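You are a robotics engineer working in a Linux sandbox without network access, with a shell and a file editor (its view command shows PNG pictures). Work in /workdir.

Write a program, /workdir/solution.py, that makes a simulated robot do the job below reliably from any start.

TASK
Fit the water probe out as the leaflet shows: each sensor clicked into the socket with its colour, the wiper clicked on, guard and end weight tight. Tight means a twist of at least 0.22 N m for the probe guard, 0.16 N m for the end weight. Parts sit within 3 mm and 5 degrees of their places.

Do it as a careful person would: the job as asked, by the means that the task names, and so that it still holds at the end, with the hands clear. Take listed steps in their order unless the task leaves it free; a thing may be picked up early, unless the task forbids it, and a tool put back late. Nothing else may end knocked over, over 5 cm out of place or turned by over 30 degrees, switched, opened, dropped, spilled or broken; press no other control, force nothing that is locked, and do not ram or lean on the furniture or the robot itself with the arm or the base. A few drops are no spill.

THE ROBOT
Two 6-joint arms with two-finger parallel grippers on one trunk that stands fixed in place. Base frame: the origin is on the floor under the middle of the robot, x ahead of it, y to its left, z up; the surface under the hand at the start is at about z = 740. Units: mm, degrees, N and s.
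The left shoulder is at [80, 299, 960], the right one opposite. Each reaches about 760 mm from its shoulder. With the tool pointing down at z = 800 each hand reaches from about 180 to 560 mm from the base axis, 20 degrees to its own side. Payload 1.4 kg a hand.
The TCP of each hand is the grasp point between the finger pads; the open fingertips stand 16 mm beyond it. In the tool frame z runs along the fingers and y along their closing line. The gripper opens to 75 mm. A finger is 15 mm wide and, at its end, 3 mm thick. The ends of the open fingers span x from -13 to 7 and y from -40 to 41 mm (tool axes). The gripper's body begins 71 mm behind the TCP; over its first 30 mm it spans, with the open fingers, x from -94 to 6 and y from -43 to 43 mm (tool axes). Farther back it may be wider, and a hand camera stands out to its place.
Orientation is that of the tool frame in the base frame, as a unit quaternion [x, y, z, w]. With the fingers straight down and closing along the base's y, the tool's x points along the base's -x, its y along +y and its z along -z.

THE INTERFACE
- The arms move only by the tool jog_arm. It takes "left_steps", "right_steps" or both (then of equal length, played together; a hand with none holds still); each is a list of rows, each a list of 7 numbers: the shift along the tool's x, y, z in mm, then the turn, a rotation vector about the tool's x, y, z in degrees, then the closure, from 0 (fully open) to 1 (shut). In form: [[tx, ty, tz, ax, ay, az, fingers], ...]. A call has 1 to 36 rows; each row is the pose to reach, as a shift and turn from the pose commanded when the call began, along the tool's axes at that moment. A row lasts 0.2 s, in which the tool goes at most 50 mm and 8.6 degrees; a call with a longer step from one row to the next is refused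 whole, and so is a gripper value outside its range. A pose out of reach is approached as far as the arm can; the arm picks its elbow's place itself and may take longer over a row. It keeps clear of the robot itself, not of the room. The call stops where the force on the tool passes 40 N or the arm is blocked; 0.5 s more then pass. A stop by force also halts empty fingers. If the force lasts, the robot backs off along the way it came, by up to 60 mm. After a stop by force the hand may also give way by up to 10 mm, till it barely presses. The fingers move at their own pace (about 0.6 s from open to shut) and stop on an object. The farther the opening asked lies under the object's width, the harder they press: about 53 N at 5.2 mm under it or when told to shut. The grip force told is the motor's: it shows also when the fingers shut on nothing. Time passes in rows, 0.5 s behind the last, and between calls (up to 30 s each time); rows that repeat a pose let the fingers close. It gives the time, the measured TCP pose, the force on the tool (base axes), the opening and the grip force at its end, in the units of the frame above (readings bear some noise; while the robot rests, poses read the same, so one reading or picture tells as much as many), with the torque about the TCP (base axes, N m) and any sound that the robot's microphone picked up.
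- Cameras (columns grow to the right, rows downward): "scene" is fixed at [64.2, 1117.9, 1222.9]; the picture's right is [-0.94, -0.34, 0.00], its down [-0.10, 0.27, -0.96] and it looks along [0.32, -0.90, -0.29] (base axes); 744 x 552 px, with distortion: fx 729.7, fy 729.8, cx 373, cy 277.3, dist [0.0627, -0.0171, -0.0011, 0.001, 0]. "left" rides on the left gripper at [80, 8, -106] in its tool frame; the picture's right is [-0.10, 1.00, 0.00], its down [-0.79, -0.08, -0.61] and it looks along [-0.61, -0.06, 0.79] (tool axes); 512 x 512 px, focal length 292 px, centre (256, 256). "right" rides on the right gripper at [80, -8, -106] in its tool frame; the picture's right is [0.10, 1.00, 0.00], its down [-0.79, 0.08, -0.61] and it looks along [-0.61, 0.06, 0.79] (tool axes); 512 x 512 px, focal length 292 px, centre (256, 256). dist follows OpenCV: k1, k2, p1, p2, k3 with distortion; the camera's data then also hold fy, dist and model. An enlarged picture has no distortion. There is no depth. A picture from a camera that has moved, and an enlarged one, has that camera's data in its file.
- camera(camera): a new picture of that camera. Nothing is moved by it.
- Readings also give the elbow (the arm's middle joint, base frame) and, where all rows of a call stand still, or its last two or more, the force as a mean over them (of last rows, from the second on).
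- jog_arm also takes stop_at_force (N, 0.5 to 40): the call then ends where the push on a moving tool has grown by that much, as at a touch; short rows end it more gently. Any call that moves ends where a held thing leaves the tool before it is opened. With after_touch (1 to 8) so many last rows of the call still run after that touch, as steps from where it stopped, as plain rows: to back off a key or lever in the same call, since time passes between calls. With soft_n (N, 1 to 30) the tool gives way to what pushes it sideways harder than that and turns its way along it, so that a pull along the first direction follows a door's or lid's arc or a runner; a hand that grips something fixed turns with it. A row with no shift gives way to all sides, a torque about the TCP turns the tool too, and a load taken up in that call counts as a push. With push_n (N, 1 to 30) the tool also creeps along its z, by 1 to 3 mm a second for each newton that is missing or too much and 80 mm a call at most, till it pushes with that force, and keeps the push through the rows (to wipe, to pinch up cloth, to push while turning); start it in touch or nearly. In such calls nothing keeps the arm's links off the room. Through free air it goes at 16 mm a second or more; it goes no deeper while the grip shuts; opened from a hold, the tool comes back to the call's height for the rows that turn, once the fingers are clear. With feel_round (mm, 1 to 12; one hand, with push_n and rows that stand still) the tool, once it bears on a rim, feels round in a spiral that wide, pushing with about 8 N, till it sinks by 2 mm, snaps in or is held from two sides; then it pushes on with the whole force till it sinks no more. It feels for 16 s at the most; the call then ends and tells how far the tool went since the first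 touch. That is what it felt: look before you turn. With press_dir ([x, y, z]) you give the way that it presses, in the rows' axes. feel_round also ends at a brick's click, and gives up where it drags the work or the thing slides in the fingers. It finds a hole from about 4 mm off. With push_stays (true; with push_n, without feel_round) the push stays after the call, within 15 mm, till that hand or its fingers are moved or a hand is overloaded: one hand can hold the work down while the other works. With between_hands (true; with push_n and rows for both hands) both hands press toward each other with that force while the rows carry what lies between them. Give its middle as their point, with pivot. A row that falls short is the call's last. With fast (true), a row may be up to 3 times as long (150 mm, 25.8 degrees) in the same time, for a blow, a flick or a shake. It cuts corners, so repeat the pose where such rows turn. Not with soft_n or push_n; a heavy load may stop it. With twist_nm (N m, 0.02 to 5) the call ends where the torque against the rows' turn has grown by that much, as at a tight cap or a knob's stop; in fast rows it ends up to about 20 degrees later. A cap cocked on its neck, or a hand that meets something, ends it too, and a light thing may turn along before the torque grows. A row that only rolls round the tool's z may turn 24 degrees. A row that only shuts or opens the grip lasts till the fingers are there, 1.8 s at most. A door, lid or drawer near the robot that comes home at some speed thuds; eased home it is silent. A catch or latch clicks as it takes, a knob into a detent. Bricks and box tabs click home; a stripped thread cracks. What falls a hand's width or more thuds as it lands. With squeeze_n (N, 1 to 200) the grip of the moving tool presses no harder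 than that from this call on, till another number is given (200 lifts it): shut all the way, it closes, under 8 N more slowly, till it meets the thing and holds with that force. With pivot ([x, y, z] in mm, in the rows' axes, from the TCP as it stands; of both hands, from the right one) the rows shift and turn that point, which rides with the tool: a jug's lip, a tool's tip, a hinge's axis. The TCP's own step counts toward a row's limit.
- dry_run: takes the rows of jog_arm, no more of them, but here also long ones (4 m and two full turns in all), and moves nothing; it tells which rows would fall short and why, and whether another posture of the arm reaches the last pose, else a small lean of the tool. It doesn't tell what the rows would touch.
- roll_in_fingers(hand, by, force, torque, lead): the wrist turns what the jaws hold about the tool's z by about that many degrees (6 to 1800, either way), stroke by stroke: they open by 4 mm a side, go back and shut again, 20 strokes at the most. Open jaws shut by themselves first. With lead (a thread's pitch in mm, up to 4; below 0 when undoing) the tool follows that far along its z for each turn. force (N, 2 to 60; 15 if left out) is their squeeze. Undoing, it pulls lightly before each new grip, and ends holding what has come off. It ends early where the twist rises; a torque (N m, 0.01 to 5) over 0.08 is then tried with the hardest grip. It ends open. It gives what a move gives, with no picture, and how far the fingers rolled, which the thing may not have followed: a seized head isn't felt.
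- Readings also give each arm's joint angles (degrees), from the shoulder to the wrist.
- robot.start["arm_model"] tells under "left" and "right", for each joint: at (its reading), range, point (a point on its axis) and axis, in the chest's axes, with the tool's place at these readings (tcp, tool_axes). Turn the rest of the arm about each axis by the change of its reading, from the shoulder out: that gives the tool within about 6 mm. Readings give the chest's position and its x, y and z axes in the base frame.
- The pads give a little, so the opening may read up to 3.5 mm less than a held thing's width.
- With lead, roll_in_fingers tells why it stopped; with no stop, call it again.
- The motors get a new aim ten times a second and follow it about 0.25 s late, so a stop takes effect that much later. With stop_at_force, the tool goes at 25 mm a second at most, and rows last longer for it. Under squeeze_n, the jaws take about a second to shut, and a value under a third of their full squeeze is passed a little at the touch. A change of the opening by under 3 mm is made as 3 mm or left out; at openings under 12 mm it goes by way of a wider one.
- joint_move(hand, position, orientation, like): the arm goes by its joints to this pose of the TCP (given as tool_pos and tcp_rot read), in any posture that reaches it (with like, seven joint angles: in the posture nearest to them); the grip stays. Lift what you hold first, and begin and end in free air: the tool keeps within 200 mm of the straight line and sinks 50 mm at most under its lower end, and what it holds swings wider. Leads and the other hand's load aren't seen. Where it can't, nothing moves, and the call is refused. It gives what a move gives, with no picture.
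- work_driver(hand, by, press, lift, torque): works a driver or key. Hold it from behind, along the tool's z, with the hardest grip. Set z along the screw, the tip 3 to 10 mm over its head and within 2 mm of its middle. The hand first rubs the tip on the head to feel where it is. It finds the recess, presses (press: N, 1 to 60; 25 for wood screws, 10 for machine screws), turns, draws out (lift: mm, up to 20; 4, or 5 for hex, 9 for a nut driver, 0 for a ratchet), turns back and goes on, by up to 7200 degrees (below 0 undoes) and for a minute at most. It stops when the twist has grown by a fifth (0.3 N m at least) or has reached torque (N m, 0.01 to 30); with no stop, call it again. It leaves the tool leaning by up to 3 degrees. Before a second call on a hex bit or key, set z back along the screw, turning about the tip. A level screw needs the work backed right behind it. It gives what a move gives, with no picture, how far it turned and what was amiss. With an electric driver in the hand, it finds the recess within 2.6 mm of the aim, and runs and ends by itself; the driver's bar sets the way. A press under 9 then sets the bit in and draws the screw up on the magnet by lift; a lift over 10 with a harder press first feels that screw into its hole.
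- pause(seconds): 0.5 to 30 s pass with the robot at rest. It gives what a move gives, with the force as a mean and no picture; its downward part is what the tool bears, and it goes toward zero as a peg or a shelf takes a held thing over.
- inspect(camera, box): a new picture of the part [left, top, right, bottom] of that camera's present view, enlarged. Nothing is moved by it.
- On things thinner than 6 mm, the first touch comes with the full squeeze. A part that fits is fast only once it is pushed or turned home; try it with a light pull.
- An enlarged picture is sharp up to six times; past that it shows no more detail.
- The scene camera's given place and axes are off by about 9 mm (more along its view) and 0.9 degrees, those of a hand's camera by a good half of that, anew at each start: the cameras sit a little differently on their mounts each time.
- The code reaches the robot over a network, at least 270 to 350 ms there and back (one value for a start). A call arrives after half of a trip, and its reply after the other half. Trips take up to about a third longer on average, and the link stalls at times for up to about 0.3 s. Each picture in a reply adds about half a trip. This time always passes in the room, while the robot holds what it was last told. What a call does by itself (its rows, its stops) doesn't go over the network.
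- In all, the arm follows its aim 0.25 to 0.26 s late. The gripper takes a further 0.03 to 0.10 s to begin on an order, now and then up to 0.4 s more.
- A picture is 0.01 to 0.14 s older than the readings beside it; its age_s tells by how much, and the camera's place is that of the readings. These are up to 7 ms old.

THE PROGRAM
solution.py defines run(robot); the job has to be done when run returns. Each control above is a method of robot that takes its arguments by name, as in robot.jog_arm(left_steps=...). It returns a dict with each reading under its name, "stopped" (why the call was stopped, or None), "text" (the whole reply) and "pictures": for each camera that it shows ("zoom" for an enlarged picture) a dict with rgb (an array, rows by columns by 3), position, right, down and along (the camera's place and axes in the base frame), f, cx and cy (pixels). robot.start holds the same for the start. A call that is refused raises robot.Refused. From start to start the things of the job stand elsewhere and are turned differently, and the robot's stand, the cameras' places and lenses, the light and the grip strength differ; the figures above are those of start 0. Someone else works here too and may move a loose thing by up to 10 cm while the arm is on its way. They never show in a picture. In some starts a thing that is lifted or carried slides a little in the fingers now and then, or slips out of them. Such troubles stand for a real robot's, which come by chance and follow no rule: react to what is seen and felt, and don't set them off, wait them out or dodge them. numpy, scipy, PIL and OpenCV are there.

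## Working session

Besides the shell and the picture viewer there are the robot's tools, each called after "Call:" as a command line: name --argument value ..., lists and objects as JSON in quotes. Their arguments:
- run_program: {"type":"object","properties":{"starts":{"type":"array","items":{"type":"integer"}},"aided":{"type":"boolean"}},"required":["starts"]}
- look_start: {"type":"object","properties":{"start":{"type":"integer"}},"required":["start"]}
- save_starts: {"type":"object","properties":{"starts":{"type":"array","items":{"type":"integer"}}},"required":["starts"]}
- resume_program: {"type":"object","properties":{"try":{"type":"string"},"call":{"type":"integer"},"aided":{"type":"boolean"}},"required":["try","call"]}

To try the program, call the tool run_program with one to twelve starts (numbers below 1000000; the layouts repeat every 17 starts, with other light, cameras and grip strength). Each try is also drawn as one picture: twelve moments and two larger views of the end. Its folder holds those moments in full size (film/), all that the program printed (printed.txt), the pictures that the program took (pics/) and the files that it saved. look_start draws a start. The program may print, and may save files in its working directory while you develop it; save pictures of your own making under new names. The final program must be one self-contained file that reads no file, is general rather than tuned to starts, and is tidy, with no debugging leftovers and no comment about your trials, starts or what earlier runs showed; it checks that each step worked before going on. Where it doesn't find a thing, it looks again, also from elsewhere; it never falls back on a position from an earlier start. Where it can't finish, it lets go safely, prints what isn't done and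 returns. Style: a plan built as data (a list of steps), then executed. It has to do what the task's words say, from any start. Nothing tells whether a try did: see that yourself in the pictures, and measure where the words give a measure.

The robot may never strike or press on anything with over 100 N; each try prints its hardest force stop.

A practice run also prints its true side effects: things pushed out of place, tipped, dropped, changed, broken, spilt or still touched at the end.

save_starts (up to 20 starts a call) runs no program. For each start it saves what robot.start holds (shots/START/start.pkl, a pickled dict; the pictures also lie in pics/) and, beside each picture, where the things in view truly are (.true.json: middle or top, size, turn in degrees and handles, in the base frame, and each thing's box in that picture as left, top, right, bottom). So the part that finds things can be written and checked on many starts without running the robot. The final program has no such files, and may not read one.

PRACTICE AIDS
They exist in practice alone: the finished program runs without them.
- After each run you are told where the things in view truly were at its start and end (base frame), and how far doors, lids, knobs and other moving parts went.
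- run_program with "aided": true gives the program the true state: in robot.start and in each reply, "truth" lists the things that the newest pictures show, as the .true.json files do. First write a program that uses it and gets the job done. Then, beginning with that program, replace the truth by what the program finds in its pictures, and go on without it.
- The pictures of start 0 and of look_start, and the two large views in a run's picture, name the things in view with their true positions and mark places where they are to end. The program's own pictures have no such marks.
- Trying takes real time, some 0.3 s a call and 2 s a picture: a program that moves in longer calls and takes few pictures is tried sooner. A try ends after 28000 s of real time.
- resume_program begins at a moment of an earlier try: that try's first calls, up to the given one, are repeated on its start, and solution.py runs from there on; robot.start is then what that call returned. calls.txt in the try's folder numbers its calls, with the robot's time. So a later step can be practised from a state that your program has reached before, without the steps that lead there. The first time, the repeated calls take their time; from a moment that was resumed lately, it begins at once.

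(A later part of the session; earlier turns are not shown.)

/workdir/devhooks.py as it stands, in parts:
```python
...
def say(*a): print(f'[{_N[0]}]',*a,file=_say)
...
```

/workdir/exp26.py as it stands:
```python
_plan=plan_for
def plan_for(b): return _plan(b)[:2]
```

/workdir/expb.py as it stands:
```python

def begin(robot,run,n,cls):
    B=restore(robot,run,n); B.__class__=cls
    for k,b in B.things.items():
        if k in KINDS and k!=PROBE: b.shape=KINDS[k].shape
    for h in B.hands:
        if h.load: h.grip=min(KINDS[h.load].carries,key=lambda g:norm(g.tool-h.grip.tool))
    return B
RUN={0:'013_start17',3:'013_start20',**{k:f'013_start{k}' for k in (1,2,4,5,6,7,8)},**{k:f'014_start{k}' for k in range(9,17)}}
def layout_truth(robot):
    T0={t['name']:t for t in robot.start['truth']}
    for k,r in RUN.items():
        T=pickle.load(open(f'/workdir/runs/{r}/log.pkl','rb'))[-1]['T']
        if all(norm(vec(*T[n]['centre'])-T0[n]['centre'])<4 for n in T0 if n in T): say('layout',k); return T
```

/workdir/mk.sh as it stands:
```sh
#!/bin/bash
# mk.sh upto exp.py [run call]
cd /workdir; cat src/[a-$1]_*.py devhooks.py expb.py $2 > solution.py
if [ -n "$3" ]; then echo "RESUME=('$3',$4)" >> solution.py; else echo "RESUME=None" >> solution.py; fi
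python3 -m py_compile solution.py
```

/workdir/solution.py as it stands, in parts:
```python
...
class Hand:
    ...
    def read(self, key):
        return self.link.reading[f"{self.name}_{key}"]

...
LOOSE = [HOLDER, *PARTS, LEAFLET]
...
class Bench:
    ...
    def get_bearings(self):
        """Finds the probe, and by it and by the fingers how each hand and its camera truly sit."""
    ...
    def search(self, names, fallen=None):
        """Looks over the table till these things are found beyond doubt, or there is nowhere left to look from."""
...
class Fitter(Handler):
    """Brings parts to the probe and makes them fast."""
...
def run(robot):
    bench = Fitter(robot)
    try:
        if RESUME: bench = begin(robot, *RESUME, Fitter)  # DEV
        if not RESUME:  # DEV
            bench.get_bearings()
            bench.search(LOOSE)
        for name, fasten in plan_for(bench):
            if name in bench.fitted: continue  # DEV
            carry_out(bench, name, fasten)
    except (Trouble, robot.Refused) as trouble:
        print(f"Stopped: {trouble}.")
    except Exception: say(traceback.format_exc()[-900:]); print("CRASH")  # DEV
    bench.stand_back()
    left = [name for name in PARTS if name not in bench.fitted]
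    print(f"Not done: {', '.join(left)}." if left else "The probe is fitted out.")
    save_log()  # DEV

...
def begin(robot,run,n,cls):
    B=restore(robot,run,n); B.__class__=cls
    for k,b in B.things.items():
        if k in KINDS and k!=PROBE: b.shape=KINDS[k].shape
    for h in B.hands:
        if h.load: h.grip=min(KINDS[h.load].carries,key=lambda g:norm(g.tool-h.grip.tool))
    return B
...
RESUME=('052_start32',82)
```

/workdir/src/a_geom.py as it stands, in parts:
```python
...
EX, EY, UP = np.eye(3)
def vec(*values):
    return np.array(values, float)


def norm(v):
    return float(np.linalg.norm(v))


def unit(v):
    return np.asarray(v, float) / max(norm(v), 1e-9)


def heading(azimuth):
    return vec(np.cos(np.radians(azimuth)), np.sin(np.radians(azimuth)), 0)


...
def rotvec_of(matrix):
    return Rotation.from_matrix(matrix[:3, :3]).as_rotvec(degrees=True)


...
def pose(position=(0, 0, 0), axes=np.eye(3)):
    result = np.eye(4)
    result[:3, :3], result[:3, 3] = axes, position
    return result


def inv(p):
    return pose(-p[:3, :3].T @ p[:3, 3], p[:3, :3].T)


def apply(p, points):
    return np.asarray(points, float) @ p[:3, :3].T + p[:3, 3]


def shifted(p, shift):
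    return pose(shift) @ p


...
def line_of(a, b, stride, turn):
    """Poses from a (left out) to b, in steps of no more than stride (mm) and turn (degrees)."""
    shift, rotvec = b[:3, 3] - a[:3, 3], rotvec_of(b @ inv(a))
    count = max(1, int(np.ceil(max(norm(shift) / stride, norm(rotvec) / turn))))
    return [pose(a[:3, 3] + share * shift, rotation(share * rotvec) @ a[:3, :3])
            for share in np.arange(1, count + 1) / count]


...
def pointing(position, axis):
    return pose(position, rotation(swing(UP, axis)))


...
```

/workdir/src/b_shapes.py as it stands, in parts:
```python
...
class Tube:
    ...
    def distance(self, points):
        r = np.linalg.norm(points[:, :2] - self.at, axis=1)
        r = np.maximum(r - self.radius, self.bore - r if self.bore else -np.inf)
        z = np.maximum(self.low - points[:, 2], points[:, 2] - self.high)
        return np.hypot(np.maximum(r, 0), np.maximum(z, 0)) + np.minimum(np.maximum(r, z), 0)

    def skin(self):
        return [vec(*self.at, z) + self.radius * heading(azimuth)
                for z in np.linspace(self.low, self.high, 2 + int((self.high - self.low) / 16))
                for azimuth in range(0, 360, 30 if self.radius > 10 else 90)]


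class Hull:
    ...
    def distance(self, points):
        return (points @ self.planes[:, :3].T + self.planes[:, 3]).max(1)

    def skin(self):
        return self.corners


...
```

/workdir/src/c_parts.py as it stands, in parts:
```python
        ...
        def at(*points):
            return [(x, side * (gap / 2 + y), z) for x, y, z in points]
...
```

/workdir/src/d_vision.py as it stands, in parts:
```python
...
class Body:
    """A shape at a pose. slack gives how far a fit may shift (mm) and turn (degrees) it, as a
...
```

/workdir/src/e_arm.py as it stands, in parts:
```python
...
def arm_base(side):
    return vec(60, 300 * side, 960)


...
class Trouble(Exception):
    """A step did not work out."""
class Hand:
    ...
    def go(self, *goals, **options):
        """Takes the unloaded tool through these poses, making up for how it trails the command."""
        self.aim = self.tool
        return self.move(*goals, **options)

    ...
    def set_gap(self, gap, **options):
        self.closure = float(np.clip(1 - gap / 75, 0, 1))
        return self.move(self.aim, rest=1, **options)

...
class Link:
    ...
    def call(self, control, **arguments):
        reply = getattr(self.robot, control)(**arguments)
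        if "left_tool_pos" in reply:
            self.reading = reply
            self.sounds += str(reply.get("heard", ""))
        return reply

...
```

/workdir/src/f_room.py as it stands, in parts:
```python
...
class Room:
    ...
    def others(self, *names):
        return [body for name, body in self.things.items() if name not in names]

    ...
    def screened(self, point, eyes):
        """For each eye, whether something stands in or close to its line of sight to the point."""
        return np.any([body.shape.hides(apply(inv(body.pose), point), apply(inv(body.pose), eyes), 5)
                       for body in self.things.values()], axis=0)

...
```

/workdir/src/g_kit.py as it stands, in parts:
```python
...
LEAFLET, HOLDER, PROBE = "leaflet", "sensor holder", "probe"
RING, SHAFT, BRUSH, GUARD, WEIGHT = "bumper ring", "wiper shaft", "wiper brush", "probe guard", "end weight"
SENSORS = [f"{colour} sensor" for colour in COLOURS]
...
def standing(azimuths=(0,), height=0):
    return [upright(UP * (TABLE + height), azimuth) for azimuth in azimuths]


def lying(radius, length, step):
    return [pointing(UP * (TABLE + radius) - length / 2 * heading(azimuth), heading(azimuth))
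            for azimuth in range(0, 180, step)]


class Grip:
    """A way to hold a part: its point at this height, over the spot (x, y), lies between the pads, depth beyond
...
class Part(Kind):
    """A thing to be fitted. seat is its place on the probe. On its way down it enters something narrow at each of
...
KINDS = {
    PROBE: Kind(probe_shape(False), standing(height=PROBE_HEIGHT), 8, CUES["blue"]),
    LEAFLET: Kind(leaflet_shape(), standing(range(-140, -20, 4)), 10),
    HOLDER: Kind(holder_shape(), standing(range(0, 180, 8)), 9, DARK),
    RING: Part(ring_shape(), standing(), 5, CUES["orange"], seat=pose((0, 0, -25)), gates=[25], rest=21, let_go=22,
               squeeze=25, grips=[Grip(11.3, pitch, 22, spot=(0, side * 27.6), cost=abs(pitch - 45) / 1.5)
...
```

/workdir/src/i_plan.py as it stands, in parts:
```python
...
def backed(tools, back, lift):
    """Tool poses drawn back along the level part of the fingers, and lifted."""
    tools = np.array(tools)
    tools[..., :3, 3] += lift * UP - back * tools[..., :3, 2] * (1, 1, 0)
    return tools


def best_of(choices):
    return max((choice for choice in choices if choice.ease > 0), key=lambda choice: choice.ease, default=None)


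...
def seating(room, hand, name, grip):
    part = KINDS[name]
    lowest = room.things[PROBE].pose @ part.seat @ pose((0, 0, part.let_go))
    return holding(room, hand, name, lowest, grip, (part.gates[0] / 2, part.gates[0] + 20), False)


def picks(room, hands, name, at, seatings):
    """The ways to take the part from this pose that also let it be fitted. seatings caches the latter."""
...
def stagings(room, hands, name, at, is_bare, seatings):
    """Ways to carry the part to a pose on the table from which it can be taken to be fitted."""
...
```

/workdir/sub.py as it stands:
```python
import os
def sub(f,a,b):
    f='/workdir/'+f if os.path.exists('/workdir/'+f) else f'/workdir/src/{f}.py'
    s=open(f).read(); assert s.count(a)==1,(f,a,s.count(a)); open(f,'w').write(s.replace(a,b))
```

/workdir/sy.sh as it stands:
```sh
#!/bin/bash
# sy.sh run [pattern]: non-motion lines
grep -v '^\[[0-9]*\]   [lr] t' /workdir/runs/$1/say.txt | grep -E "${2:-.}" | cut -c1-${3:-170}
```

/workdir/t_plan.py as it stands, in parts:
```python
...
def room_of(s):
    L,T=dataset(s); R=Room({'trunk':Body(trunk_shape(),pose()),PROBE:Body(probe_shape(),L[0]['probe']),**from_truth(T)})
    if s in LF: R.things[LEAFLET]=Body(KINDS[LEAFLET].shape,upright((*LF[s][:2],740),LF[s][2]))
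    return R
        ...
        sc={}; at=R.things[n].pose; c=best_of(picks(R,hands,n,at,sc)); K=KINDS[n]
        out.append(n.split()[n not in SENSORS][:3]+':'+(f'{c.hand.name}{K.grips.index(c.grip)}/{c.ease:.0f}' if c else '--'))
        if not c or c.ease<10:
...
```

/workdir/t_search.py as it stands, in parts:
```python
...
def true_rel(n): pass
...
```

```bash
cd /workdir && python3 - <<'E'
from sub import sub
sub('l_main','''        if RESUME: bench = begin(robot, *RESUME, Fitter)  # DEV
        if not RESUME:  # DEV
            bench.get_bearings()
            bench.search(LOOSE)
''','''        if not RESUME:  # DEV
            bench.get_bearings()
            bench.search(LOOSE)
''')
sub('l_main','''def run(robot):
    bench = Fitter(robot)
''','''def run(robot):
    bench = begin(robot, *RESUME, Fitter) if RESUME else Fitter(robot)  # DEV
''')
E
cat > final.py <<'E'
import glob,re
s=''.join(open(f).read() for f in sorted(glob.glob('/workdir/src/[a-l]_*.py')))
s=s.replace('    bench = begin(robot, *RESUME, Fitter) if RESUME else Fitter(robot)  # DEV\n','    bench = Fitter(robot)\n')
s=s.replace('''        if not RESUME:  # DEV
            bench.get_bearings()
            bench.search(LOOSE)
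''','''        bench.get_bearings()
        bench.search(LOOSE)
''')
s=''.join(l for l in s.splitlines(True) if '# DEV' not in l)
s=re.sub(r'\n{4,}','\n\n\n',s).rstrip()+'\n'
open('/workdir/solution.py','w').write(s)
compile(s,'solution.py','exec'); print(len(s.splitlines()),'lines; longest',max(map(len,s.splitlines())))
E
./mk.sh l exp26.py 052_start32 82
```

```text
(no output)
```

Call:
resume_program --try "052_start32" --call 82 --aided true

```text
start 32: the program ran to its end; ended at 229 s after 57 calls; force stops 0; side effects: none; picture: runs/054_start32/film.png
truly, at the start (base frame, mm): bumper ring middle [580.0, -181.0, 745.0], turned -71.0 degrees; green oxygen sensor middle [436.0, 372.0, 783.0], turned -59.0 degrees; blue acidity sensor middle [455.0, 341.0, 783.0], turned -59.0 degrees; yellow turbidity sensor middle [474.0, 310.0, 783.0], turned -59.0 degrees; red conductivity sensor middle [493.0, 279.0, 783.0], turned -59.0 degrees; wiper shaft middle [511.0, 249.0, 795.0], turned -59.0 degrees; wiper brush middle [536.0, 209.0, 780.0], turned -59.0 degrees; probe guard middle [611.0, -53.0, 769.0], turned 21.0 degrees; end weight middle [371.0, -285.0, 750.0], turned -47.0 degrees; sensor holder middle [485.0, 291.0, 765.0], turned -59.0 degrees; funnel lid middle [585.0, 555.0, 753.0], turned -90.0 degrees
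truly, at the end (base frame, mm): bumper ring middle [560.0, 59.0, 831.0], turned -48.0 degrees; green oxygen sensor middle [572.0, 48.0, 877.0], turned -96.0 degrees; blue acidity sensor middle [455.0, 341.0, 783.0], turned -59.0 degrees; yellow turbidity sensor middle [474.0, 310.0, 783.0], turned -59.0 degrees; red conductivity sensor middle [493.0, 279.0, 783.0], turned -59.0 degrees; wiper shaft middle [511.0, 249.0, 795.0], turned -59.0 degrees; wiper brush middle [536.0, 209.0, 780.0], turned -59.0 degrees; probe guard middle [611.0, -53.0, 769.0], turned 21.0 degrees
Not done: blue sensor, red sensor, yellow sensor, wiper shaft, wiper brush, probe guard, end weight.
```

```bash
cd /workdir && sed -n '1,24p' runs/054_start32/say.txt | cut -c1-150
```

```text
[82] CHECKPOINT 82 bumper ring
[82] STEP bumper ring 1 143.7
[83]   r t149.6 [ 193.28 -460.48 1075.85] n22 err [-1.71  0.39  0.85] [-0.19 -0.15 -0.19] F[-0.4, 2.1, -3.1] T[-0.05, -0.01, -0.06] gap 14.1/0.1  
[84]   l t154.4 [554.99  62.02 888.83] n19 err [0.72 1.2  1.15] [-0.18 -0.3   0.46] F[7.5, -2.4, 1.2] T[0.02, 0.1, 0.09] gap 54.0/0.0  
[85] probe None 0.92 [-1.17 -2.73  1.37] [-0.16 -0.3  -0.08]
[86]   l t156.1 [552.76  58.2  885.16] n1 err [-0.29  0.07  0.16] [ 0.09  0.16 -0.07] F[-1.7, 0.8, 0.9] T[-0.03, 0.03, 0.0] gap 54.0/0.1  
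[87]   l t157.3 [552.75  58.3  881.26] n2 err [-0.13  0.13  0.1 ] [-0.  0. -0.] F[-0.7, -0.7, 1.9] T[0.03, 0.07, 0.0] gap 54.0/0.0  
[88]   l t158.5 [553.04  58.3  877.65] n2 err [0.05 0.2  0.49] [-0.  0.  0.] F[0.5, 0.3, 1.1] T[0.06, 0.05, 0.03] gap 54.0/0.0  
[89]   l t159.8 [553.53  57.71 873.05] n2 err [ 0.53 -0.32 -0.11] [ 0. -0. -0.] F[-2.1, 1.3, 1.5] T[0.04, 0.03, 0.0] gap 54.0/0.0  
[90]   l t161.0 [553.22  58.01 869.35] n2 err [ 0.42 -0.19  0.19] [-0.  0. -0.] F[0.1, 0.0, 1.6] T[0.01, 0.03, 0.02] gap 54.0/0.1  
[91]   l t162.2 [552.4   58.33 864.38] n2 err [-0.34  0.08 -0.78] [0.16 0.22 0.05] F[-3.4, 2.2, -0.2] T[-0.02, 0.02, -0.02] gap 54.0/0.0  
[92]   l t163.4 [552.81  58.12 861.04] n2 err [-0.19 -0.04 -0.12] [ 0. -0. -0.] F[0.7, 0.2, 1.7] T[0.02, 0.04, -0.01] gap 54.0/0.1  
[93]   l t164.6 [553.7   57.83 857.54] n2 err [ 0.6  -0.34  0.38] [-0.  0. -0.] F[-0.3, 0.9, 1.1] T[0.03, 0.04, -0.01] gap 54.0/0.1  
[94]   l t165.8 [552.99  58.33 853.84] n2 err [0.15 0.04 0.68] [-0.02  0.04  0.13] F[-1.1, 0.1, 1.2] T[0.02, 0.08, 0.01] gap 54.0/0.0  
[95]   l t166.8 [553.3   58.03 852.32] n1 err [ 0.43 -0.18  2.32] [-0.06 -0.1   0.11] F[3.0, -1.9, 6.2] T[0.01, 0.11, 0.02] gap 54.0/0.0  
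[96]   l t168.5 [553.75  58.   884.25] n4 err [ 0.7  -0.13 -4.74] [ 0.09  0.17 -0.07] F[-3.0, 0.7, -1.1] T[-0.02, -0.05, 0.0] gap 54.0/0.0  
[97] probe None 0.9 [-1.07 -1.79  0.96] [-0.19 -0.16 -0.11]
[97] gauge bumper ring 0.99 [-0.47  0.49  0.05] [-0.01  0.29 -0.04] ('T', 560, 59, 825, -48, 0)
[97] CHECKPOINT 97 green sensor
[97] STEP green sensor 2 168.5
[97] choice green sensor left 0 32 False
[98]   l t172.9 [399.92 368.21 878.1 ] n12 err [-0.21  2.87  2.  ] [-0.11  0.43 -0.06] F[4.0, -0.3, -1.1] T[0.0, 0.05, 0.1] gap 25.2/0.1  
[99] look green sensor 0.99 [439.67 372.87 742.49] [ 1.41  0.82 -1.51] [0.65 1.37 0.01] ('T', 436, 372, 744, -59, 0)
[100]   l t175.2 [437.81 368.84 831.17] n3 err [ 1.62 -2.3   1.5 ] [-0.   -0.23 -0.38] F[-4.8, -0.4, 1.7] T[-0.03, 0.08, -0.04] gap 25.2/0.0  
```

```bash
cd /workdir && for f in $(grep -l "slipped" runs/*/say.txt); do echo $f; grep -B3 "slipped" $f | head -5 | cut -c1-250; done 2>/dev/null | tail -40
```

```text
runs/038_start17/say.txt
[298] load probe guard 0.13 [ 0.86 -1.01  0.97] [ 0.02  0.8  -0.56]
[299] load probe guard 0.21 [3.17 2.   6.53] [ -0.08 -17.58   0.22]
[300]   r t438.3 [ 511.98 -299.18  815.99] n23 err [  -1.64 -302.73 -166.68] [  60.44   89.87 -100.29] F[-0.9, -0.2, 2.4] T[-0.02, 0.04, 0.05] gap 0.0/40.7  stopped in row 1 (right hand): the held thing left the tool; the commanded pose is now the me
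[300] TROUBLE the probe guard slipped out of the fingers
runs/051_start24/say.txt
[473]   l t768.0 [ 380.76 -183.5   809.15] n5 err [-0.26  2.41 -0.64] [ 0.34  0.51 -0.1 ] F[5.8, -8.4, -5.4] T[0.12, 0.04, 0.0] gap 54.9/50.7  
[474] load end weight 0.94 [-0.27  0.25 -0.56] [-0.1  -0.27  0.1 ]
[475]   l t771.6 [440.81 -96.85 960.96] n15 err [ -68.65 -109.36  -52.62] [ -1.97  -1.33 -13.45] F[3.4, -2.8, 0.5] T[0.02, 0.03, 0.01] gap 0.0/36.4  heard: thud | stopped in row 8 (left hand): the held thing left the tool; the commanded pose is now t
[475] TROUBLE the end weight slipped out of the fingers ('T', 336, -136, 740, -89, 0)
runs/052_start18/say.txt
[405] gripped 57.2 [ 0.05 -0.84 -0.01]
[406]   r t608.0 [ 303.14 -299.64  782.24] n2 err [-0.44  0.01 -1.58] [ 0.06 -0.09  0.01] F[1.0, 0.3, -2.6] T[-0.09, -0.01, 0.0] gap 57.2/59.1  
[407]   r t610.2 [ 303.56 -298.91  814.93] n4 err [-0.02  0.75  1.11] [ 0.07 -0.08  0.16] F[0.3, -1.4, -0.4] T[0.0, -0.02, 0.02] gap 0.0/41.6  stopped in row 4 (right hand): the held thing left the tool; the commanded pose is now the measured one
[407] TROUBLE the probe guard slipped out of the fingers ('T', 327, -277, 729, -24, 90)
```

```bash
cd /workdir && grep -c "held thing left" runs/*/say.txt | grep -v ":0"; for f in $(grep -l "held thing left" runs/*/say.txt | head -6); do echo $f; grep -B8 "held thing left" $f | grep -v "^\[[0-9]*\]   [lr] t" | tail -2 | cut -c1-140; done; ./sy.sh 052_start18 'choice|look|confirm probe|gripped|load probe|TROUBLE' 150 | grep -A14 "choice probe guard" | head -40
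```

```text
runs/038_start17/say.txt:1
runs/051_start24/say.txt:1
runs/052_start18/say.txt:1
runs/038_start17/say.txt
[298] load probe guard 0.13 [ 0.86 -1.01  0.97] [ 0.02  0.8  -0.56]
[299] load probe guard 0.21 [3.17 2.   6.53] [ -0.08 -17.58   0.22]
runs/051_start24/say.txt
[471] gripped 54.9 [ 0.09 -0.51 -0.08]
[474] load end weight 0.94 [-0.27  0.25 -0.56] [-0.1  -0.27  0.1 ]
runs/052_start18/say.txt
[401] look probe guard 0.74 [ 295.95 -314.52  768.29] [-0.19 -0.44 -0.19] [-0.04  0.02 -0.28] ('T', 325, -252, 739, -24, 90)
[405] gripped 57.2 [ 0.05 -0.84 -0.01]
[373] choice probe guard left 40 27 True
[376] look probe guard 0.92 [ 366.55 -309.61  771.34] [ 3.75 -6.54  2.34] [-0.11 -0.08  0.25] ('T', 328, -255, 740, 126, 90)
[378] look probe guard 0.91 [ 366.23 -310.37  772.87] [-0.32 -0.76  1.54] [-0.06 -0.04 -0.04] ('T', 328, -255, 740, 126, 90)
[382] gripped 57.2 [0.33 0.29 0.84]
[385] load probe guard 0.82 [1.4  0.   0.59] [ 0.03  0.09 -0.  ]
[387] load probe guard 0.7 [1.44 0.05 0.22] [-0.    0.94 -0.04]
[396] choice probe guard right 4 22 False
[399] look probe guard 0.81 [ 296.14 -314.09  768.48] [-1.36 -4.79 -0.52] [-0.74  0.31  0.34] ('T', 325, -252, 739, -24, 90)
[401] look probe guard 0.74 [ 295.95 -314.52  768.29] [-0.19 -0.44 -0.19] [-0.04  0.02 -0.28] ('T', 325, -252, 739, -24, 90)
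[405] gripped 57.2 [ 0.05 -0.84 -0.01]
[407] TROUBLE the probe guard slipped out of the fingers ('T', 327, -277, 729, -24, 90)
[417] confirm probe guard 0.84 [ 326. -275.  766.] -3 ('T', 327, -277, 729, -24, 90)
[438] choice probe guard right 4 21 False
[440] look probe guard 0.83 [ 299.05 -339.04  768.56] [ 1.23 -8.   -0.44] [-0.73  0.28  0.45] ('T', 327, -277, 729, -24, 90)
[442] look probe guard 0.72 [ 298.4  -339.87  768.37] [-0.65 -0.83 -0.19] [ 0.1  -0.04 -0.22] ('T', 327, -277, 729, -24, 90)
[446] gripped 57.2 [-0.28 -0.9   0.26]
[449] load probe guard 0.64 [-1.05 -0.45 -0.22] [ 0.23  0.06 -0.8 ]
[451] load probe guard 0.64 [-0.44  0.07  0.34] [0.01 0.08 0.11]
[453] load probe guard 0.7 [-0.11  0.02  0.06] [0.01 0.49 0.04]
[455] load probe guard 0.68 [-0.03  0.04  0.05] [-0.19 -0.06 -0.07]
[461] load probe guard 0.62 [ 0.2  -0.06 -0.03] [-0.31 -0.73 -0.15]
[464] load probe guard 0.66 [ 0.02 -0.06  0.04] [-0.11  0.02  0.01]
[466] load probe guard 0.65 [-0.   -0.   -0.03] [-0.08 -0.02  0.02]
[468] load probe guard 0.63 [ 0.01 -0.02  0.01] [ 0.01 -0.03 -0.06]
[470] load probe guard 0.67 [0.   0.03 0.01] [-0.06  0.01  0.01]
[476] load probe guard 0.69 [ 0.01 -0.02  0.03] [-0.08  0.12 -0.02]
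[564] choice end weight right 0 32 False
```

```bash
cd /workdir && grep -E '^\[(59|6[1-3]|18[0-6])\]' runs/052_start28/say.txt | cut -c1-330
```

```text
[59]   l t110.9 [669.04  20.62 775.55] n2 err [-0.33 -0.65  1.51] [ 0.37  0.1  -0.83] F[1.5, -0.4, 0.1] T[0.07, 0.12, -0.03] gap 22.0/0.0  
[61]   l t113.0 [687.85  13.58 759.21] n3 err [ 0.85  0.63 -0.82] [ 0.12 -0.23 -0.09] F[-13.7, 6.6, 3.6] T[-0.02, -0.06, -0.04] gap 22.0/0.0  
[62]   l t114.1 [687.24  12.68 760.28] n1 err [ 0.23 -0.26  0.25] [-0.22  0.25  0.21] F[-5.5, 2.7, 1.4] T[-0.02, -0.03, -0.05] gap 22.0/0.0  
[63]   l t116.6 [687.14  12.58 759.88] n2 err [ 0.13 -0.37 -0.14] [-0.35  0.17  0.42] F[-3.8, 1.6, 1.0] T[0.03, -0.02, -0.04] gap 5.0/23.7 {'squeeze_n': 25} 
[63] gripped 5.0 [-0.03 -0.3   0.29]
[180]   l t279.9 [569.9  -15.77 861.94] n15 err [ 5.97 -4.5   8.85] [-1.13 -2.22  0.03] F[-6.6, 4.1, 14.3] T[-0.18, -0.07, -0.05] gap 5.0/22.9  
[181]   l t281.0 [570.2  -15.66 861.72] n1 err [-0.45  0.24  0.65] [ 0.09  0.13 -0.08] F[-5.6, 4.5, 15.8] T[-0.17, -0.08, -0.03] gap 5.0/23.3  
[181] lowered 25 5 20.0 [-5.6  4.5 15.8] ('T', 560, -41, 850, 92, 0)
[182] probe bumper ring 0.67 [-2.1   1.75 -4.27] [0.   0.17 0.  ]
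[182] load bumper ring 0.99 [ 0.04 -0.01  0.06] [-0.06 -0.01  0.06]
[182] rel [-1.1 -0.2 24.6 -0.5 -0.2] ('T', 560, -41, 850, 92, 0)
[183]   l t285.5 [569.45 -14.35 860.47] n15 err [ 5.5  -3.12  7.34] [-1.13 -1.49 -0.45] F[-6.1, 3.9, 17.1] T[-0.22, -0.1, -0.05] gap 5.0/23.3  
[183] lowered 25 6.5 18.9 [-6.1  3.9 17.1] ('T', 560, -41, 850, 92, 0)
[184] probe bumper ring 0.15 [-2.25  1.04 -1.59] [-0.04  0.07  0.  ]
[184] TROUBLE the probe is not to be made out ('T', 560, -41, 850, 92, 0)
[185]   l t288.3 [636.91  43.33 757.86] n7 err [-52.    31.87 -39.53] [5.8  8.91 0.41] F[0.1, -1.2, 1.2] T[0.01, 0.06, 0.03] gap 4.7/21.7  left hand out of reach, approached as far as the arm can: row 7 (row 7: the arm is stretched; short by 18.0 mm and 0.0 degrees)
[186]   l t289.4 [650.36  36.78 773.59] n3 err [-38.54  25.32 -23.8 ] [4.17 5.4  0.51] F[-2.6, 1.0, 2.5] T[-0.1, -0.07, -0.01] gap 4.7/21.6  left hand out of reach, approached as far as the arm can: row 1 (row 1: the arm is stretched; short by 13.0 mm and 2.0 degrees)
```

```bash
cd /workdir && python3 - <<'E'
from sub import sub
sub('g_kit','''    return Part(shape, lying(6, length, 10), 4, cue, standing(height=4), seat=pose((*socket, -12)), gates=gates, rest=1,
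                grips=[Grip(height, pitch, 25, 8, cost=abs(pitch - 48) / 3) for pitch in (48, 40, 58)])
''','''    """A sensor or the wiper shaft. The shallow grips take it from the table."""
    deep = [Grip(height, pitch, 25, 8, cost=abs(pitch - 48) / 3) for pitch in (48, 40, 58)]
    shallow = [Grip(height - 7, pitch, 25, depth, cost=pitch / 6) for pitch, depth in ((50, 17), (60, 15.6), (72, 14))]
    return Part(shape, lying(6, length, 10), 4, cue, standing(height=4), seat=pose((*socket, -12)), gates=gates, rest=1,
                grips=deep + shallow, carries=[Grip(length / 2, way * (90 + lean), 25, 11.7 + abs(lean) / 8)
                                               for way in (-1, 1) for lean in (0, -20, 20, -40, 40)])
''')
sub('i_plan','''    ease *= 1 - abs(tools[:, 2, 1]) - 0.3 * abs(tools[:, :3, 1] @ unit((at[:3, 3] - arm_base(hand.side)) * (1, 1, 0)))
    if in_sight:
        eyes = backed(tools, 25, 25) @ vec(80, 8 * hand.side, -106, 1)
        ease *= np.where(room.screened(apply(at, part.middle) + 4 * UP, eyes[:, :3]), 0.3, 1)
''','''    share = 1 - abs(tools[:, 2, 1]) - 0.3 * abs(tools[:, :3, 1] @ unit((at[:3, 3] - arm_base(hand.side)) * (1, 1, 0)))
    if in_sight:
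        eyes = backed(tools, 25, 25) @ vec(80, 8 * hand.side, -106, 1)
        share *= np.where(room.screened(apply(at, part.middle) + 4 * UP, eyes[:, :3]), 0.3, 1)
    ease = np.where(ease > 0, ease * share, ease + share - 1)
''')
sub('j_handle','''            if choice.ease <= 0:
                raise Trouble(f"the {name} cannot be reached")''','''            if choice.ease < -2.5:
                raise Trouble(f"the {name} cannot be reached")''')
E
cat > t_rod.py <<'E'
from t_plan import *
rng=np.random.default_rng(int(sys.argv[1]))
for k in range(14):
    s=int(rng.integers(17)); R=room_of(s); P=R.things[PROBE].pose
    order=[RING,*sorted(SENSORS,key=lambda n:-norm((P@KINDS[n].seat)[:3,3]-arm_base(1))),SHAFT]; i=int(rng.integers(1,6)); n=order[i]; K=KINDS[n]
    for m in order[:i]: R.things[m]=Body(KINDS[m].shape,P@KINDS[m].seat)
    while 1:
        mid=(R.things[n].pose[:3,3]+P[:3,3])/2+rng.normal(size=3)*80; az=rng.uniform(0,360); at=pointing(vec(*mid[:2],746)-K.middle[2]*heading(az),heading(az))
        d=min(b.shape.distance(apply(inv(b.pose)@at,K.shape.skin())).min() for b in R.others(n))
        if d>2: break
    R.things[n]=Body(K.shape,at); sc={}; t0=time.time(); c=best_of(picks(R,hands,n,at,sc))
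    o=f'{c.hand.name}{K.grips.index(c.grip)}/{c.ease:.0f}' if c else '--'
    if not c or c.ease<10:
        d2=best_of(itertools.islice(stagings(R,hands,n,at,lambda p:p[:,0]>260,sc),40)); o+=f' ({d2.hand.name}{K.carries.index(d2.grip)}/{d2.ease:.0f} d{norm(apply(d2.goal,K.middle)-apply(at,K.middle)):.0f} t{rotvec_of(d2.goal@inv(at))[2]:.0f})' if d2 else ' (XX)'
    print(s,i,n,mid[:2].round(),round(az),'gap',round(d),o,[round(v) for (h,g),v in sc.items() if K.grips.index(g)>2],round(time.time()-t0,1))
E
python3 t_rod.py 1
```

```text
8 3 red sensor [523. 135.] 112 gap 19 -- (L7/20 d150 t0) [30, 30, 30, 30, 30, 30] 1.6
14 3 red sensor [284. 450.] 307 gap 52 -- (L6/20 d0 t-30) [30, 27, 23, -99, -99, 12] 0.6
3 3 red sensor [398.  27.] 232 gap 10 L4/14 [30, 30, 30, 30, 30, 30] 0.2
4 4 blue sensor [428. 214.] 59 gap 16 -- (R15/21 d50 t30) [27, 27, 27, 15, 15, 15] 0.4
2 2 yellow sensor [549. 128.] 235 gap 5 -- (XX) [28, 28, 28, 15, 21, 17] 0.2
2 3 red sensor [621.  99.] 123 gap 15 -- (L9/20 d206 t-30) [30, 30, 30, 30, 30, 30] 3.6
16 3 red sensor [435. -52.] 92 gap 67 -- (L7/21 d50 t60) [30, 30, 30, 30, 30, 30] 0.8
5 1 green sensor [529. 323.] 131 gap 36 -- (L7/22 d0 t-30) [30, 30, 30, 30, 30, 30] 1.2
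4 3 red sensor [720.  28.] 102 gap 35 -- (XX) [30, 30, 30, 30, 30, 30] 0.1
3 2 yellow sensor [527.  55.] 330 gap 2 -- (L13/19 d250 t0) [29, 29, 29, 23, 22, 16] 3.3
16 4 blue sensor [672.  33.] 83 gap 45 -- (XX) [29, 29, 29, 16, 16, 16] 0.1
1 5 wiper shaft [510.  11.] 181 gap 25 -- (R9/19 d112 t-30) [18, 19, 17, 21, 21, 18] 1.1
0 1 green sensor [522. 267.] 6 gap 47 -- (L11/21 d0 t90) [30, 30, 30, 30, 30, 30] 2.6
13 2 yellow sensor [735. 236.] 290 gap 151 -- (XX) [27, 27, 27, 20, 23, 21] 0.1
```

```bash
cd /workdir && cat > exp27.py <<'E'
_plan=plan_for
def plan_for(b): return _plan(b)[:7]
_ins=Fitter.insert; _done=set()
def _insert(self,hand):
    n=hand.load
    if n not in _done and n!=RING:
        _done.add(n); rng=np.random.default_rng(_N[0]); part=KINDS[n]
        c=seating(self.room,hand,n,hand.grip); goal=shifted(c.tool,(part.gates[0]+20)*UP)
        route=self.room.route(hand,goal,hand.gap,apply(hand.held,part.shape.skin()))
        path=[s for a,b in zip((hand.tool,*route),route) for s in line_of(a,b,10,7)]
        k=int(len(path)*rng.uniform(0.1,0.8)); hand.go(*path[:k+1:3],path[k])
        say('DROP',n,true_rel(n)); hand.load=None; hand.set_gap(25); hand.set_gap(0); self.link.call('pause',seconds=2)
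        raise Trouble('dropped on purpose')
    return _ins(self,hand)
Fitter.insert=_insert
_co=carry_out
def carry_out(b,n,f):
    try: _co(b,n,f)
    except Trouble as t:
        print('gave up',n,t); b.things.pop(n,None)
        if n==SHAFT: raise
E
./mk.sh l exp27.py
```

```text
(no output)
```

Call:
run_program --starts '[28,33]' --aided true

```text
start 28: the program ran to its end; ended at 3393 s after 1896 calls; force stops 1, the hardest at 43 N; side effects: none; picture: runs/055_start28/film.png
truly, at the start (base frame, mm): bumper ring middle [686.0, -13.0, 745.0], turned 112.0 degrees; green oxygen sensor middle [550.0, 300.0, 783.0], turned -123.0 degrees; blue acidity sensor middle [530.0, 270.0, 783.0], turned -123.0 degrees; yellow turbidity sensor middle [510.0, 240.0, 783.0], turned -123.0 degrees; red conductivity sensor middle [491.0, 210.0, 783.0], turned -123.0 degrees; wiper shaft middle [471.0, 180.0, 795.0], turned -123.0 degrees; wiper brush middle [445.0, 141.0, 780.0], turned -123.0 degrees; probe guard middle [526.0, -207.0, 769.0], turned 173.0 degrees; end weight middle [420.0, -316.0, 750.0], turned -10.0 degrees; silicone bung middle [520.0, 515.0, 753.0], turned -90.0 degrees; filter funnel middle [590.0, 575.0, 779.0], turned -90.0 degrees; funnel lid middle [585.0, 455.0, 753.0], turned -90.0 degrees; sensor holder middle [498.0, 222.0, 765.0], turned -123.0 degrees; suction flask middle [555.0, 697.0, 795.0], turned -90.0 degrees
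truly, at the end (base frame, mm): bumper ring middle [560.0, -40.0, 830.0], turned 89.0 degrees; green oxygen sensor middle [572.0, -52.0, 877.0], turned -108.0 degrees; blue acidity sensor middle [536.0, 162.0, 779.0], turned -146.0 degrees; red conductivity sensor middle [548.0, -52.0, 877.0], turned -19.0 degrees; wiper shaft middle [445.0, 103.0, 746.0], turned -109.0 degrees; wiper brush middle [445.0, 141.0, 780.0], turned -123.0 degrees; probe guard middle [526.0, -207.0, 769.0], turned 173.0 degrees; end weight middle [420.0, -316.0, 750.0], turned -10.0 degrees
Trying again: the bumper ring does not go in.
Trying again: the bumper ring does not go in.
Trying again: the bumper ring does not go in.
Trying again: the bumper ring does not go in.
gave up bumper ring the bumper ring does not go in
Trying again: dropped on purpose.
Trying again: the green sensor is not where it was.
Trying again: dropped on purpose.
Trying again: the yellow sensor is not where it was.
Trying again: the yellow sensor is nowhere to be seen.
Trying again: the yellow sensor is not where it was.
gave up yellow sensor the yellow sensor cannot be reached
Trying again: dropped on purpose.
Trying again: the red sensor cannot be reached.
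Trying again: dropped on purpose.
Trying again: the blue sensor is nowhere to be seen.
Trying again: the blue sensor is nowhere to be seen.
Trying again: the blue sensor is nowhere to be seen.
gave up blue sensor the blue sensor is nowhere to be seen
Trying again: dropped on purpose.
Trying again: the wiper shaft is not where it was.
Trying again: the wiper shaft is not where it was.
Trying again: neither hand can take the wiper shaft.
gave up wiper shaft neither hand can take the wiper shaft
Stopped: neither hand can take the wiper shaft.
Not done: bumper ring, blue sensor, yellow sensor, wiper shaft, wiper brush, probe guard, end weight.

start 33: the program ran to its end; ended at 3456 s after 1818 calls; force stops 0; side effects: none; picture: runs/055_start33/film.png
truly, at the start (base frame, mm): bumper ring middle [603.0, -249.0, 745.0], turned 18.0 degrees; green oxygen sensor middle [437.0, 287.0, 783.0], turned -82.0 degrees; blue acidity sensor middle [442.0, 251.0, 783.0], turned -82.0 degrees; yellow turbidity sensor middle [447.0, 215.0, 783.0], turned -82.0 degrees; red conductivity sensor middle [451.0, 180.0, 783.0], turned -82.0 degrees; wiper shaft middle [456.0, 144.0, 795.0], turned -82.0 degrees; wiper brush middle [462.0, 98.0, 780.0], turned -82.0 degrees; probe guard middle [424.0, -241.0, 769.0], turned 57.0 degrees; end weight middle [527.0, -431.0, 750.0], turned -124.0 degrees; silicone bung middle [520.0, 515.0, 753.0], turned -90.0 degrees; sensor holder middle [450.0, 194.0, 765.0], turned -82.0 degrees; funnel lid middle [585.0, 455.0, 753.0], turned -90.0 degrees; filter funnel middle [590.0, 575.0, 779.0], turned -90.0 degrees; suction flask middle [555.0, 697.0, 795.0], turned -90.0 degrees
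truly, at the end (base frame, mm): bumper ring middle [559.0, -40.0, 830.0], turned 37.0 degrees; blue acidity sensor middle [506.0, 80.0, 779.0], turned -101.0 degrees; yellow turbidity sensor middle [334.0, 192.0, 746.0], turned 16.0 degrees; red conductivity sensor middle [488.0, 49.0, 779.0], turned -97.0 degrees; wiper shaft middle [475.0, 104.0, 817.0], turned -87.0 degrees; wiper brush middle [462.0, 98.0, 780.0], turned -82.0 degrees; probe guard middle [424.0, -241.0, 769.0], turned 57.0 degrees; end weight middle [527.0, -431.0, 750.0], turned -124.0 degrees
Trying again: dropped on purpose.
Trying again: the green sensor is nowhere to be seen.
Trying again: the green sensor is nowhere to be seen.
Trying again: the green sensor is nowhere to be seen.
gave up green sensor the green sensor is nowhere to be seen
Trying again: dropped on purpose.
Trying again: the yellow sensor is not where it was.
Trying again: the yellow sensor is not where it was.
Trying again: the yellow sensor is not where it was.
gave up yellow sensor the yellow sensor cannot be reached
Trying again: dropped on purpose.
Trying again: the red sensor is nowhere to be seen.
Trying again: the red sensor is nowhere to be seen.
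Trying again: the red sensor is nowhere to be seen.
gave up red sensor the red sensor is nowhere to be seen
Trying again: dropped on purpose.
Trying again: the blue sensor is not where it was.
Trying again: the blue sensor is not where it was.
Trying again: the blue sensor is not where it was.
gave up blue sensor the blue sensor is not where it was
Trying again: dropped on purpose.
Trying again: neither hand can take the wiper shaft.
Trying again: neither hand can take the wiper shaft.
Trying again: neither hand can take the wiper shaft.
gave up wiper shaft neither hand can take the wiper shaft
Stopped: neither hand can take the wiper shaft.
Not done: blue sensor, red sensor, green sensor, yellow sensor, wiper shaft, wiper brush, probe guard, end weight.
```

```bash
cd /workdir; ./sy.sh 055_start28 'STEP|choice|load bumper|lowered|rel |TROUBLE' 130 | head -36; ./sy.sh 055_start33 'STEP|choice|lowered|rel |gauge|TROUBLE' 130 | head -12
```

```text
[56] STEP bumper ring 34 91.0
[56] choice bumper ring left 5 15 False
[68] load bumper ring 0.92 [-0.08  1.31 -2.65] [ 1.15 -0.57 -0.44]
[70] load bumper ring 1.0 [ 0.2  -1.45 -0.16] [ 0.22  0.22 -0.25]
[70] rel [-0.1  2.5 48.9  1.2 -0.5] ('T', 557, -39, 873, 90, 1)
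[72] load bumper ring 1.0 [ 0.13  0.07 -0.22] [ 0.14 -0.01 -0.06]
[72] rel [ 1.3 -0.6 32.9  0.5 -0.1] ('T', 560, -38, 858, 89, 1)
[74] load bumper ring 1.0 [ 0.11  0.22 -0.32] [ 0.04 -0.26  0.13]
[74] rel [ 1.  -0.4 27.4  0.3  0.3] ('T', 560, -39, 852, 89, 0)
[76] load bumper ring 1.0 [ 0.08  0.08 -0.08] [-0.    0.12  0.06]
[76] rel [-0.7 -0.5 29.6 -0.4  0.2] ('T', 560, -41, 854, 89, 0)
[80] lowered 25 0 24.6 [-0.2  1.   3.5] ('T', 561, -41, 849, 89, 1)
[81] load bumper ring 1.0 [ 0.02 -0.12  0.06] [ 0.24 -0.08 -0.35]
[81] rel [-1.4 -1.3 24.8  0.5  0.8] ('T', 561, -41, 849, 89, 1)
[85] lowered 25 2 23.7 [-2.5  2.   7. ] ('T', 561, -41, 849, 89, 1)
[86] load bumper ring 1.0 [-0.17  0.02 -0.49] [ 0.51  0.42 -0.61]
[86] rel [-1.4 -1.4 25.2  1.4  0.3] ('T', 561, -41, 849, 89, 1)
[90] lowered 25 3.5 23.7 [-1.9  1.4  7.7] ('T', 564, -43, 850, 89, 2)
[91] load bumper ring 0.85 [ 0.11  1.73 -1.47] [ 1.06  0.7  -0.95]
[91] rel [-0.4 -4.  26.   2.   0.6] ('T', 564, -43, 850, 89, 2)
[93] load bumper ring 0.96 [ 0.14 -1.18 -0.32] [ 0.2   0.12 -0.2 ]
[93] rel [-0.2  0.1 25.1 -0.1 -0.2] ('T', 561, -42, 850, 90, 0)
[95] load bumper ring 1.0 [-0.35 -0.17  0.3 ] [-0.23 -0.04  0.09]
[95] rel [ 1.4  3.6 25.7 -1.  -1.1] ('T', 557, -40, 850, 90, 1)
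[97] load bumper ring 1.0 [-0.28 -0.19  0.32] [-0.09 -0.18 -0.13]
[97] rel [-0.4  2.5 27.1  0.1 -0.3] ('T', 558, -41, 852, 89, 0)
[99] load bumper ring 1.0 [-0.18 -0.25  0.49] [-0.22  0.16 -0.02]
[99] rel [-1.1 -0.  29.8 -0.1 -0.2] ('T', 560, -41, 855, 90, 0)
[101] load bumper ring 0.98 [-0.14 -0.14  0.22] [-0.03 -0.12 -0.1 ]
[101] rel [ 0.   1.1 27.8  0.1 -0. ] ('T', 559, -40, 853, 90, 0)
[103] load bumper ring 1.0 [-0.03 -0.08  0.18] [-0.09  0.08  0.03]
[103] rel [-0.7 -1.5 29.8 -0.3  0.1] ('T', 561, -41, 855, 90, 0)
[108] lowered 25 5 24.1 [-3.   2.7  7.4] ('T', 562, -41, 849, 89, 2)
[109] load bumper ring 1.0 [-0.16 -0.33  0.09] [ 0.19 -0.17 -0.35]
[109] rel [-1.4 -2.  25.1  1.4  0.9] ('T', 562, -41, 849, 89, 2)
[113] lowered 25 6.5 23.6 [-2.2  1.6  9.4] ('T', 561, -41, 849, 89, 1)
[61] STEP bumper ring 35 103.0
[61] choice bumper ring right 0 19 False
[73] rel [ 0.2  1.1 48.9 -0.3 -0.1] ('T', 559, -40, 874, 40, 0)
[75] rel [ 0.3 -0.  29.1 -0.3  0.1] ('T', 560, -40, 854, 40, 0)
[78] lowered 25 0 21.7 [0.9 0.3 6.9] ('T', 561, -40, 847, 40, 0)
[79] rel [ 0.1 -0.7 22.1 -0.2  0.3] ('T', 561, -40, 847, 40, 0)
[82] gauge bumper ring 1.0 [-0.22  0.52 -0.22] [-0.12 -0.21  0.03] ('T', 559, -40, 825, 37, 0)
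[82] STEP green sensor 37 134.8
[82] choice green sensor left 0 32 False
[98] TROUBLE dropped on purpose ('T', 484, 231, 739, -165, 90)
[98] STEP green sensor 38 163.2
[102] gauge green sensor 0.13 [0.14 0.02 0.77] [-0.02  0.03  0.01] ('T', 484, 231, 739, -165, 90)
```

```bash
cd /workdir && for s in 28 33; do ./sy.sh 055_start$s 'DROP|TROUBLE|choice|gripped' 110 | grep -v bumper; echo; done
```

```text
[65] gripped 5.2 [ 2.52 -0.07  1.11]
[312] choice green sensor left 0 31 False
[320] gripped 11.0 [ 1.6   0.92 -0.19]
[324] DROP green sensor ('T', 556, 210, 833, -130, 1)
[327] TROUBLE dropped on purpose ('T', 556, 209, 740, -130, 0)
[437] choice green sensor left 7 20 True
[440] TROUBLE the green sensor is not where it was ('T', 566, 210, 739, -129, 14)
[536] choice green sensor left 13 19 True
[545] gripped 10.3 [-0.26  0.77 -0.  ]
[561] choice green sensor left 3 16 False
[569] gripped 10.6 [ 0.69 -2.39 -0.84]
[607] choice yellow sensor left 2 23 False
[615] gripped 10.4 [0.5  0.61 0.73]
[619] DROP yellow sensor ('T', 540, 110, 829, -151, 0)
[622] TROUBLE dropped on purpose ('T', 540, 109, 740, -151, 0)
[725] choice yellow sensor left 9 20 True
[728] TROUBLE the yellow sensor is not where it was ('T', 540, 109, 740, -151, 0)
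[800] TROUBLE the yellow sensor is nowhere to be seen ('T', 540, 109, 740, -151, 0)
[905] choice yellow sensor left 15 18 True
[908] TROUBLE the yellow sensor is not where it was ('T', 540, 109, 740, -151, 0)
[1012] choice yellow sensor left 9 18 True
[1015] TROUBLE the yellow sensor cannot be reached ('T', 622, 111, 738, -153, 90)
[1015] choice red sensor left 0 29 False
[1023] gripped 10.6 [-1.23 -0.43  0.15]
[1027] DROP red sensor ('T', 497, 171, 824, -124, 1)
[1030] TROUBLE dropped on purpose ('T', 543, 140, 740, -125, 90)
[1140] choice red sensor left 9 11 True
[1143] TROUBLE the red sensor cannot be reached ('T', 543, 140, 740, -125, 90)
[1176] choice red sensor left 13 19 True
[1184] gripped 10.3 [-0.78  0.51  0.2 ]
[1200] choice red sensor right 3 17 False
[1209] gripped 10.4 [-0.64 -0.2   0.73]
[1244] choice blue sensor left 0 26 False
[1253] gripped 11.0 [0.98 0.12 0.14]
[1257] DROP blue sensor ('T', 536, 162, 819, -146, 1)
[1260] TROUBLE dropped on purpose ('T', 536, 162, 740, -146, 0)
[1333] TROUBLE the blue sensor is nowhere to be seen ('T', 536, 162, 740, -146, 0)
[1405] TROUBLE the blue sensor is nowhere to be seen ('T', 536, 162, 740, -146, 0)
[1478] TROUBLE the blue sensor is nowhere to be seen ('T', 536, 162, 740, -146, 0)
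[1550] TROUBLE the blue sensor is nowhere to be seen ('T', 536, 162, 740, -146, 0)
[1550] choice wiper shaft left 2 27 False
[1558] gripped 10.3 [-0.11  0.05  0.06]
[1562] DROP wiper shaft ('T', 507, 83, 855, -127, 0)
[1565] TROUBLE dropped on purpose ('T', 445, 103, 738, -109, 90)
[1660] choice wiper shaft right 7 20 True
[1662] TROUBLE the wiper shaft is not where it was ('T', 445, 103, 738, -109, 90)
[1755] choice wiper shaft right 7 20 True
[1757] TROUBLE the wiper shaft is not where it was ('T', 445, 103, 738, -109, 90)
[1860] TROUBLE neither hand can take the wiper shaft ('T', 445, 103, 738, -109, 90)
[1894] TROUBLE neither hand can take the wiper shaft ('T', 445, 103, 738, -109, 90)

[68] gripped 4.0 [0.09 0.22 0.69]
[82] choice green sensor left 0 32 False
[91] gripped 11.0 [ 0.01 -0.88 -0.51]
[95] DROP green sensor ('T', 454, 240, 858, -87, 0)
[98] TROUBLE dropped on purpose ('T', 484, 231, 739, -165, 90)
[161] TROUBLE the green sensor is nowhere to be seen ('T', 484, 231, 739, -165, 90)
[221] TROUBLE the green sensor is nowhere to be seen ('T', 484, 231, 739, -165, 90)
[282] TROUBLE the green sensor is nowhere to be seen ('T', 484, 231, 739, -165, 90)
[343] TROUBLE the green sensor is nowhere to be seen ('T', 484, 231, 739, -165, 90)
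[343] choice yellow sensor left 0 32 False
[351] gripped 10.8 [ 0.62  0.08 -0.03]
[355] DROP yellow sensor ('T', 500, 111, 865, -93, 0)
[358] TROUBLE dropped on purpose ('T', 500, 111, 740, -93, 0)
[465] choice yellow sensor left 13 5 True
[468] TROUBLE the yellow sensor is not where it was ('T', 500, 111, 740, -93, 0)
[572] choice yellow sensor left 9 6 True
[575] TROUBLE the yellow sensor is not where it was ('T', 500, 111, 740, -93, 0)
[680] choice yellow sensor left 9 6 True
[685] TROUBLE the yellow sensor is not where it was ('T', 500, 111, 740, -93, 0)
[792] choice yellow sensor right 15 21 True
[798] gripped 10.1 [-0.48 -0.41  0.32]
[813] choice yellow sensor left 3 18 False
[816] TROUBLE the yellow sensor cannot be reached ('T', 334, 192, 737, 16, 90)
[816] choice red sensor left 0 32 False
[824] gripped 10.8 [0.03 0.05 0.19]
[828] DROP red sensor ('T', 487, 50, 846, -97, 1)
[831] TROUBLE dropped on purpose ('T', 488, 49, 740, -97, 0)
[908] TROUBLE the red sensor is nowhere to be seen ('T', 488, 49, 740, -97, 0)
[983] TROUBLE the red sensor is nowhere to be seen ('T', 488, 49, 740, -97, 0)
[1058] TROUBLE the red sensor is nowhere to be seen ('T', 488, 49, 740, -97, 0)
[1133] TROUBLE the red sensor is nowhere to be seen ('T', 488, 49, 740, -97, 0)
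[1133] choice blue sensor left 0 32 False
[1141] gripped 10.8 [-0.12 -0.06  0.21]
[1145] DROP blue sensor ('T', 505, 80, 851, -101, 1)
[1148] TROUBLE dropped on purpose ('T', 506, 80, 740, -101, 0)
[1258] choice blue sensor left 13 18 True
[1261] TROUBLE the blue sensor is not where it was ('T', 506, 80, 740, -101, 0)
[1370] choice blue sensor left 13 18 True
[1373] TROUBLE the blue sensor is not where it was ('T', 506, 80, 740, -101, 0)
[1481] choice blue sensor left 13 18 True
[1484] TROUBLE the blue sensor is not where it was ('T', 506, 80, 740, -101, 0)
[1593] choice blue sensor left 13 18 True
[1596] TROUBLE the blue sensor is not where it was ('T', 506, 80, 740, -101, 0)
[1596] choice wiper shaft right 0 32 False
[1603] gripped 10.3 [-0.48  0.58 -0.07]
[1607] DROP wiper shaft ('T', 476, 105, 818, -87, 0)
[1610] TROUBLE dropped on purpose ('T', 475, 104, 766, -87, 0)
[1714] TROUBLE neither hand can take the wiper shaft ('T', 475, 104, 766, -87, 0)
[1748] TROUBLE neither hand can take the wiper shaft ('T', 475, 104, 766, -87, 0)
[1782] TROUBLE neither hand can take the wiper shaft ('T', 475, 104, 766, -87, 0)
[1816] TROUBLE neither hand can take the wiper shaft ('T', 475, 104, 766, -87, 0)
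```

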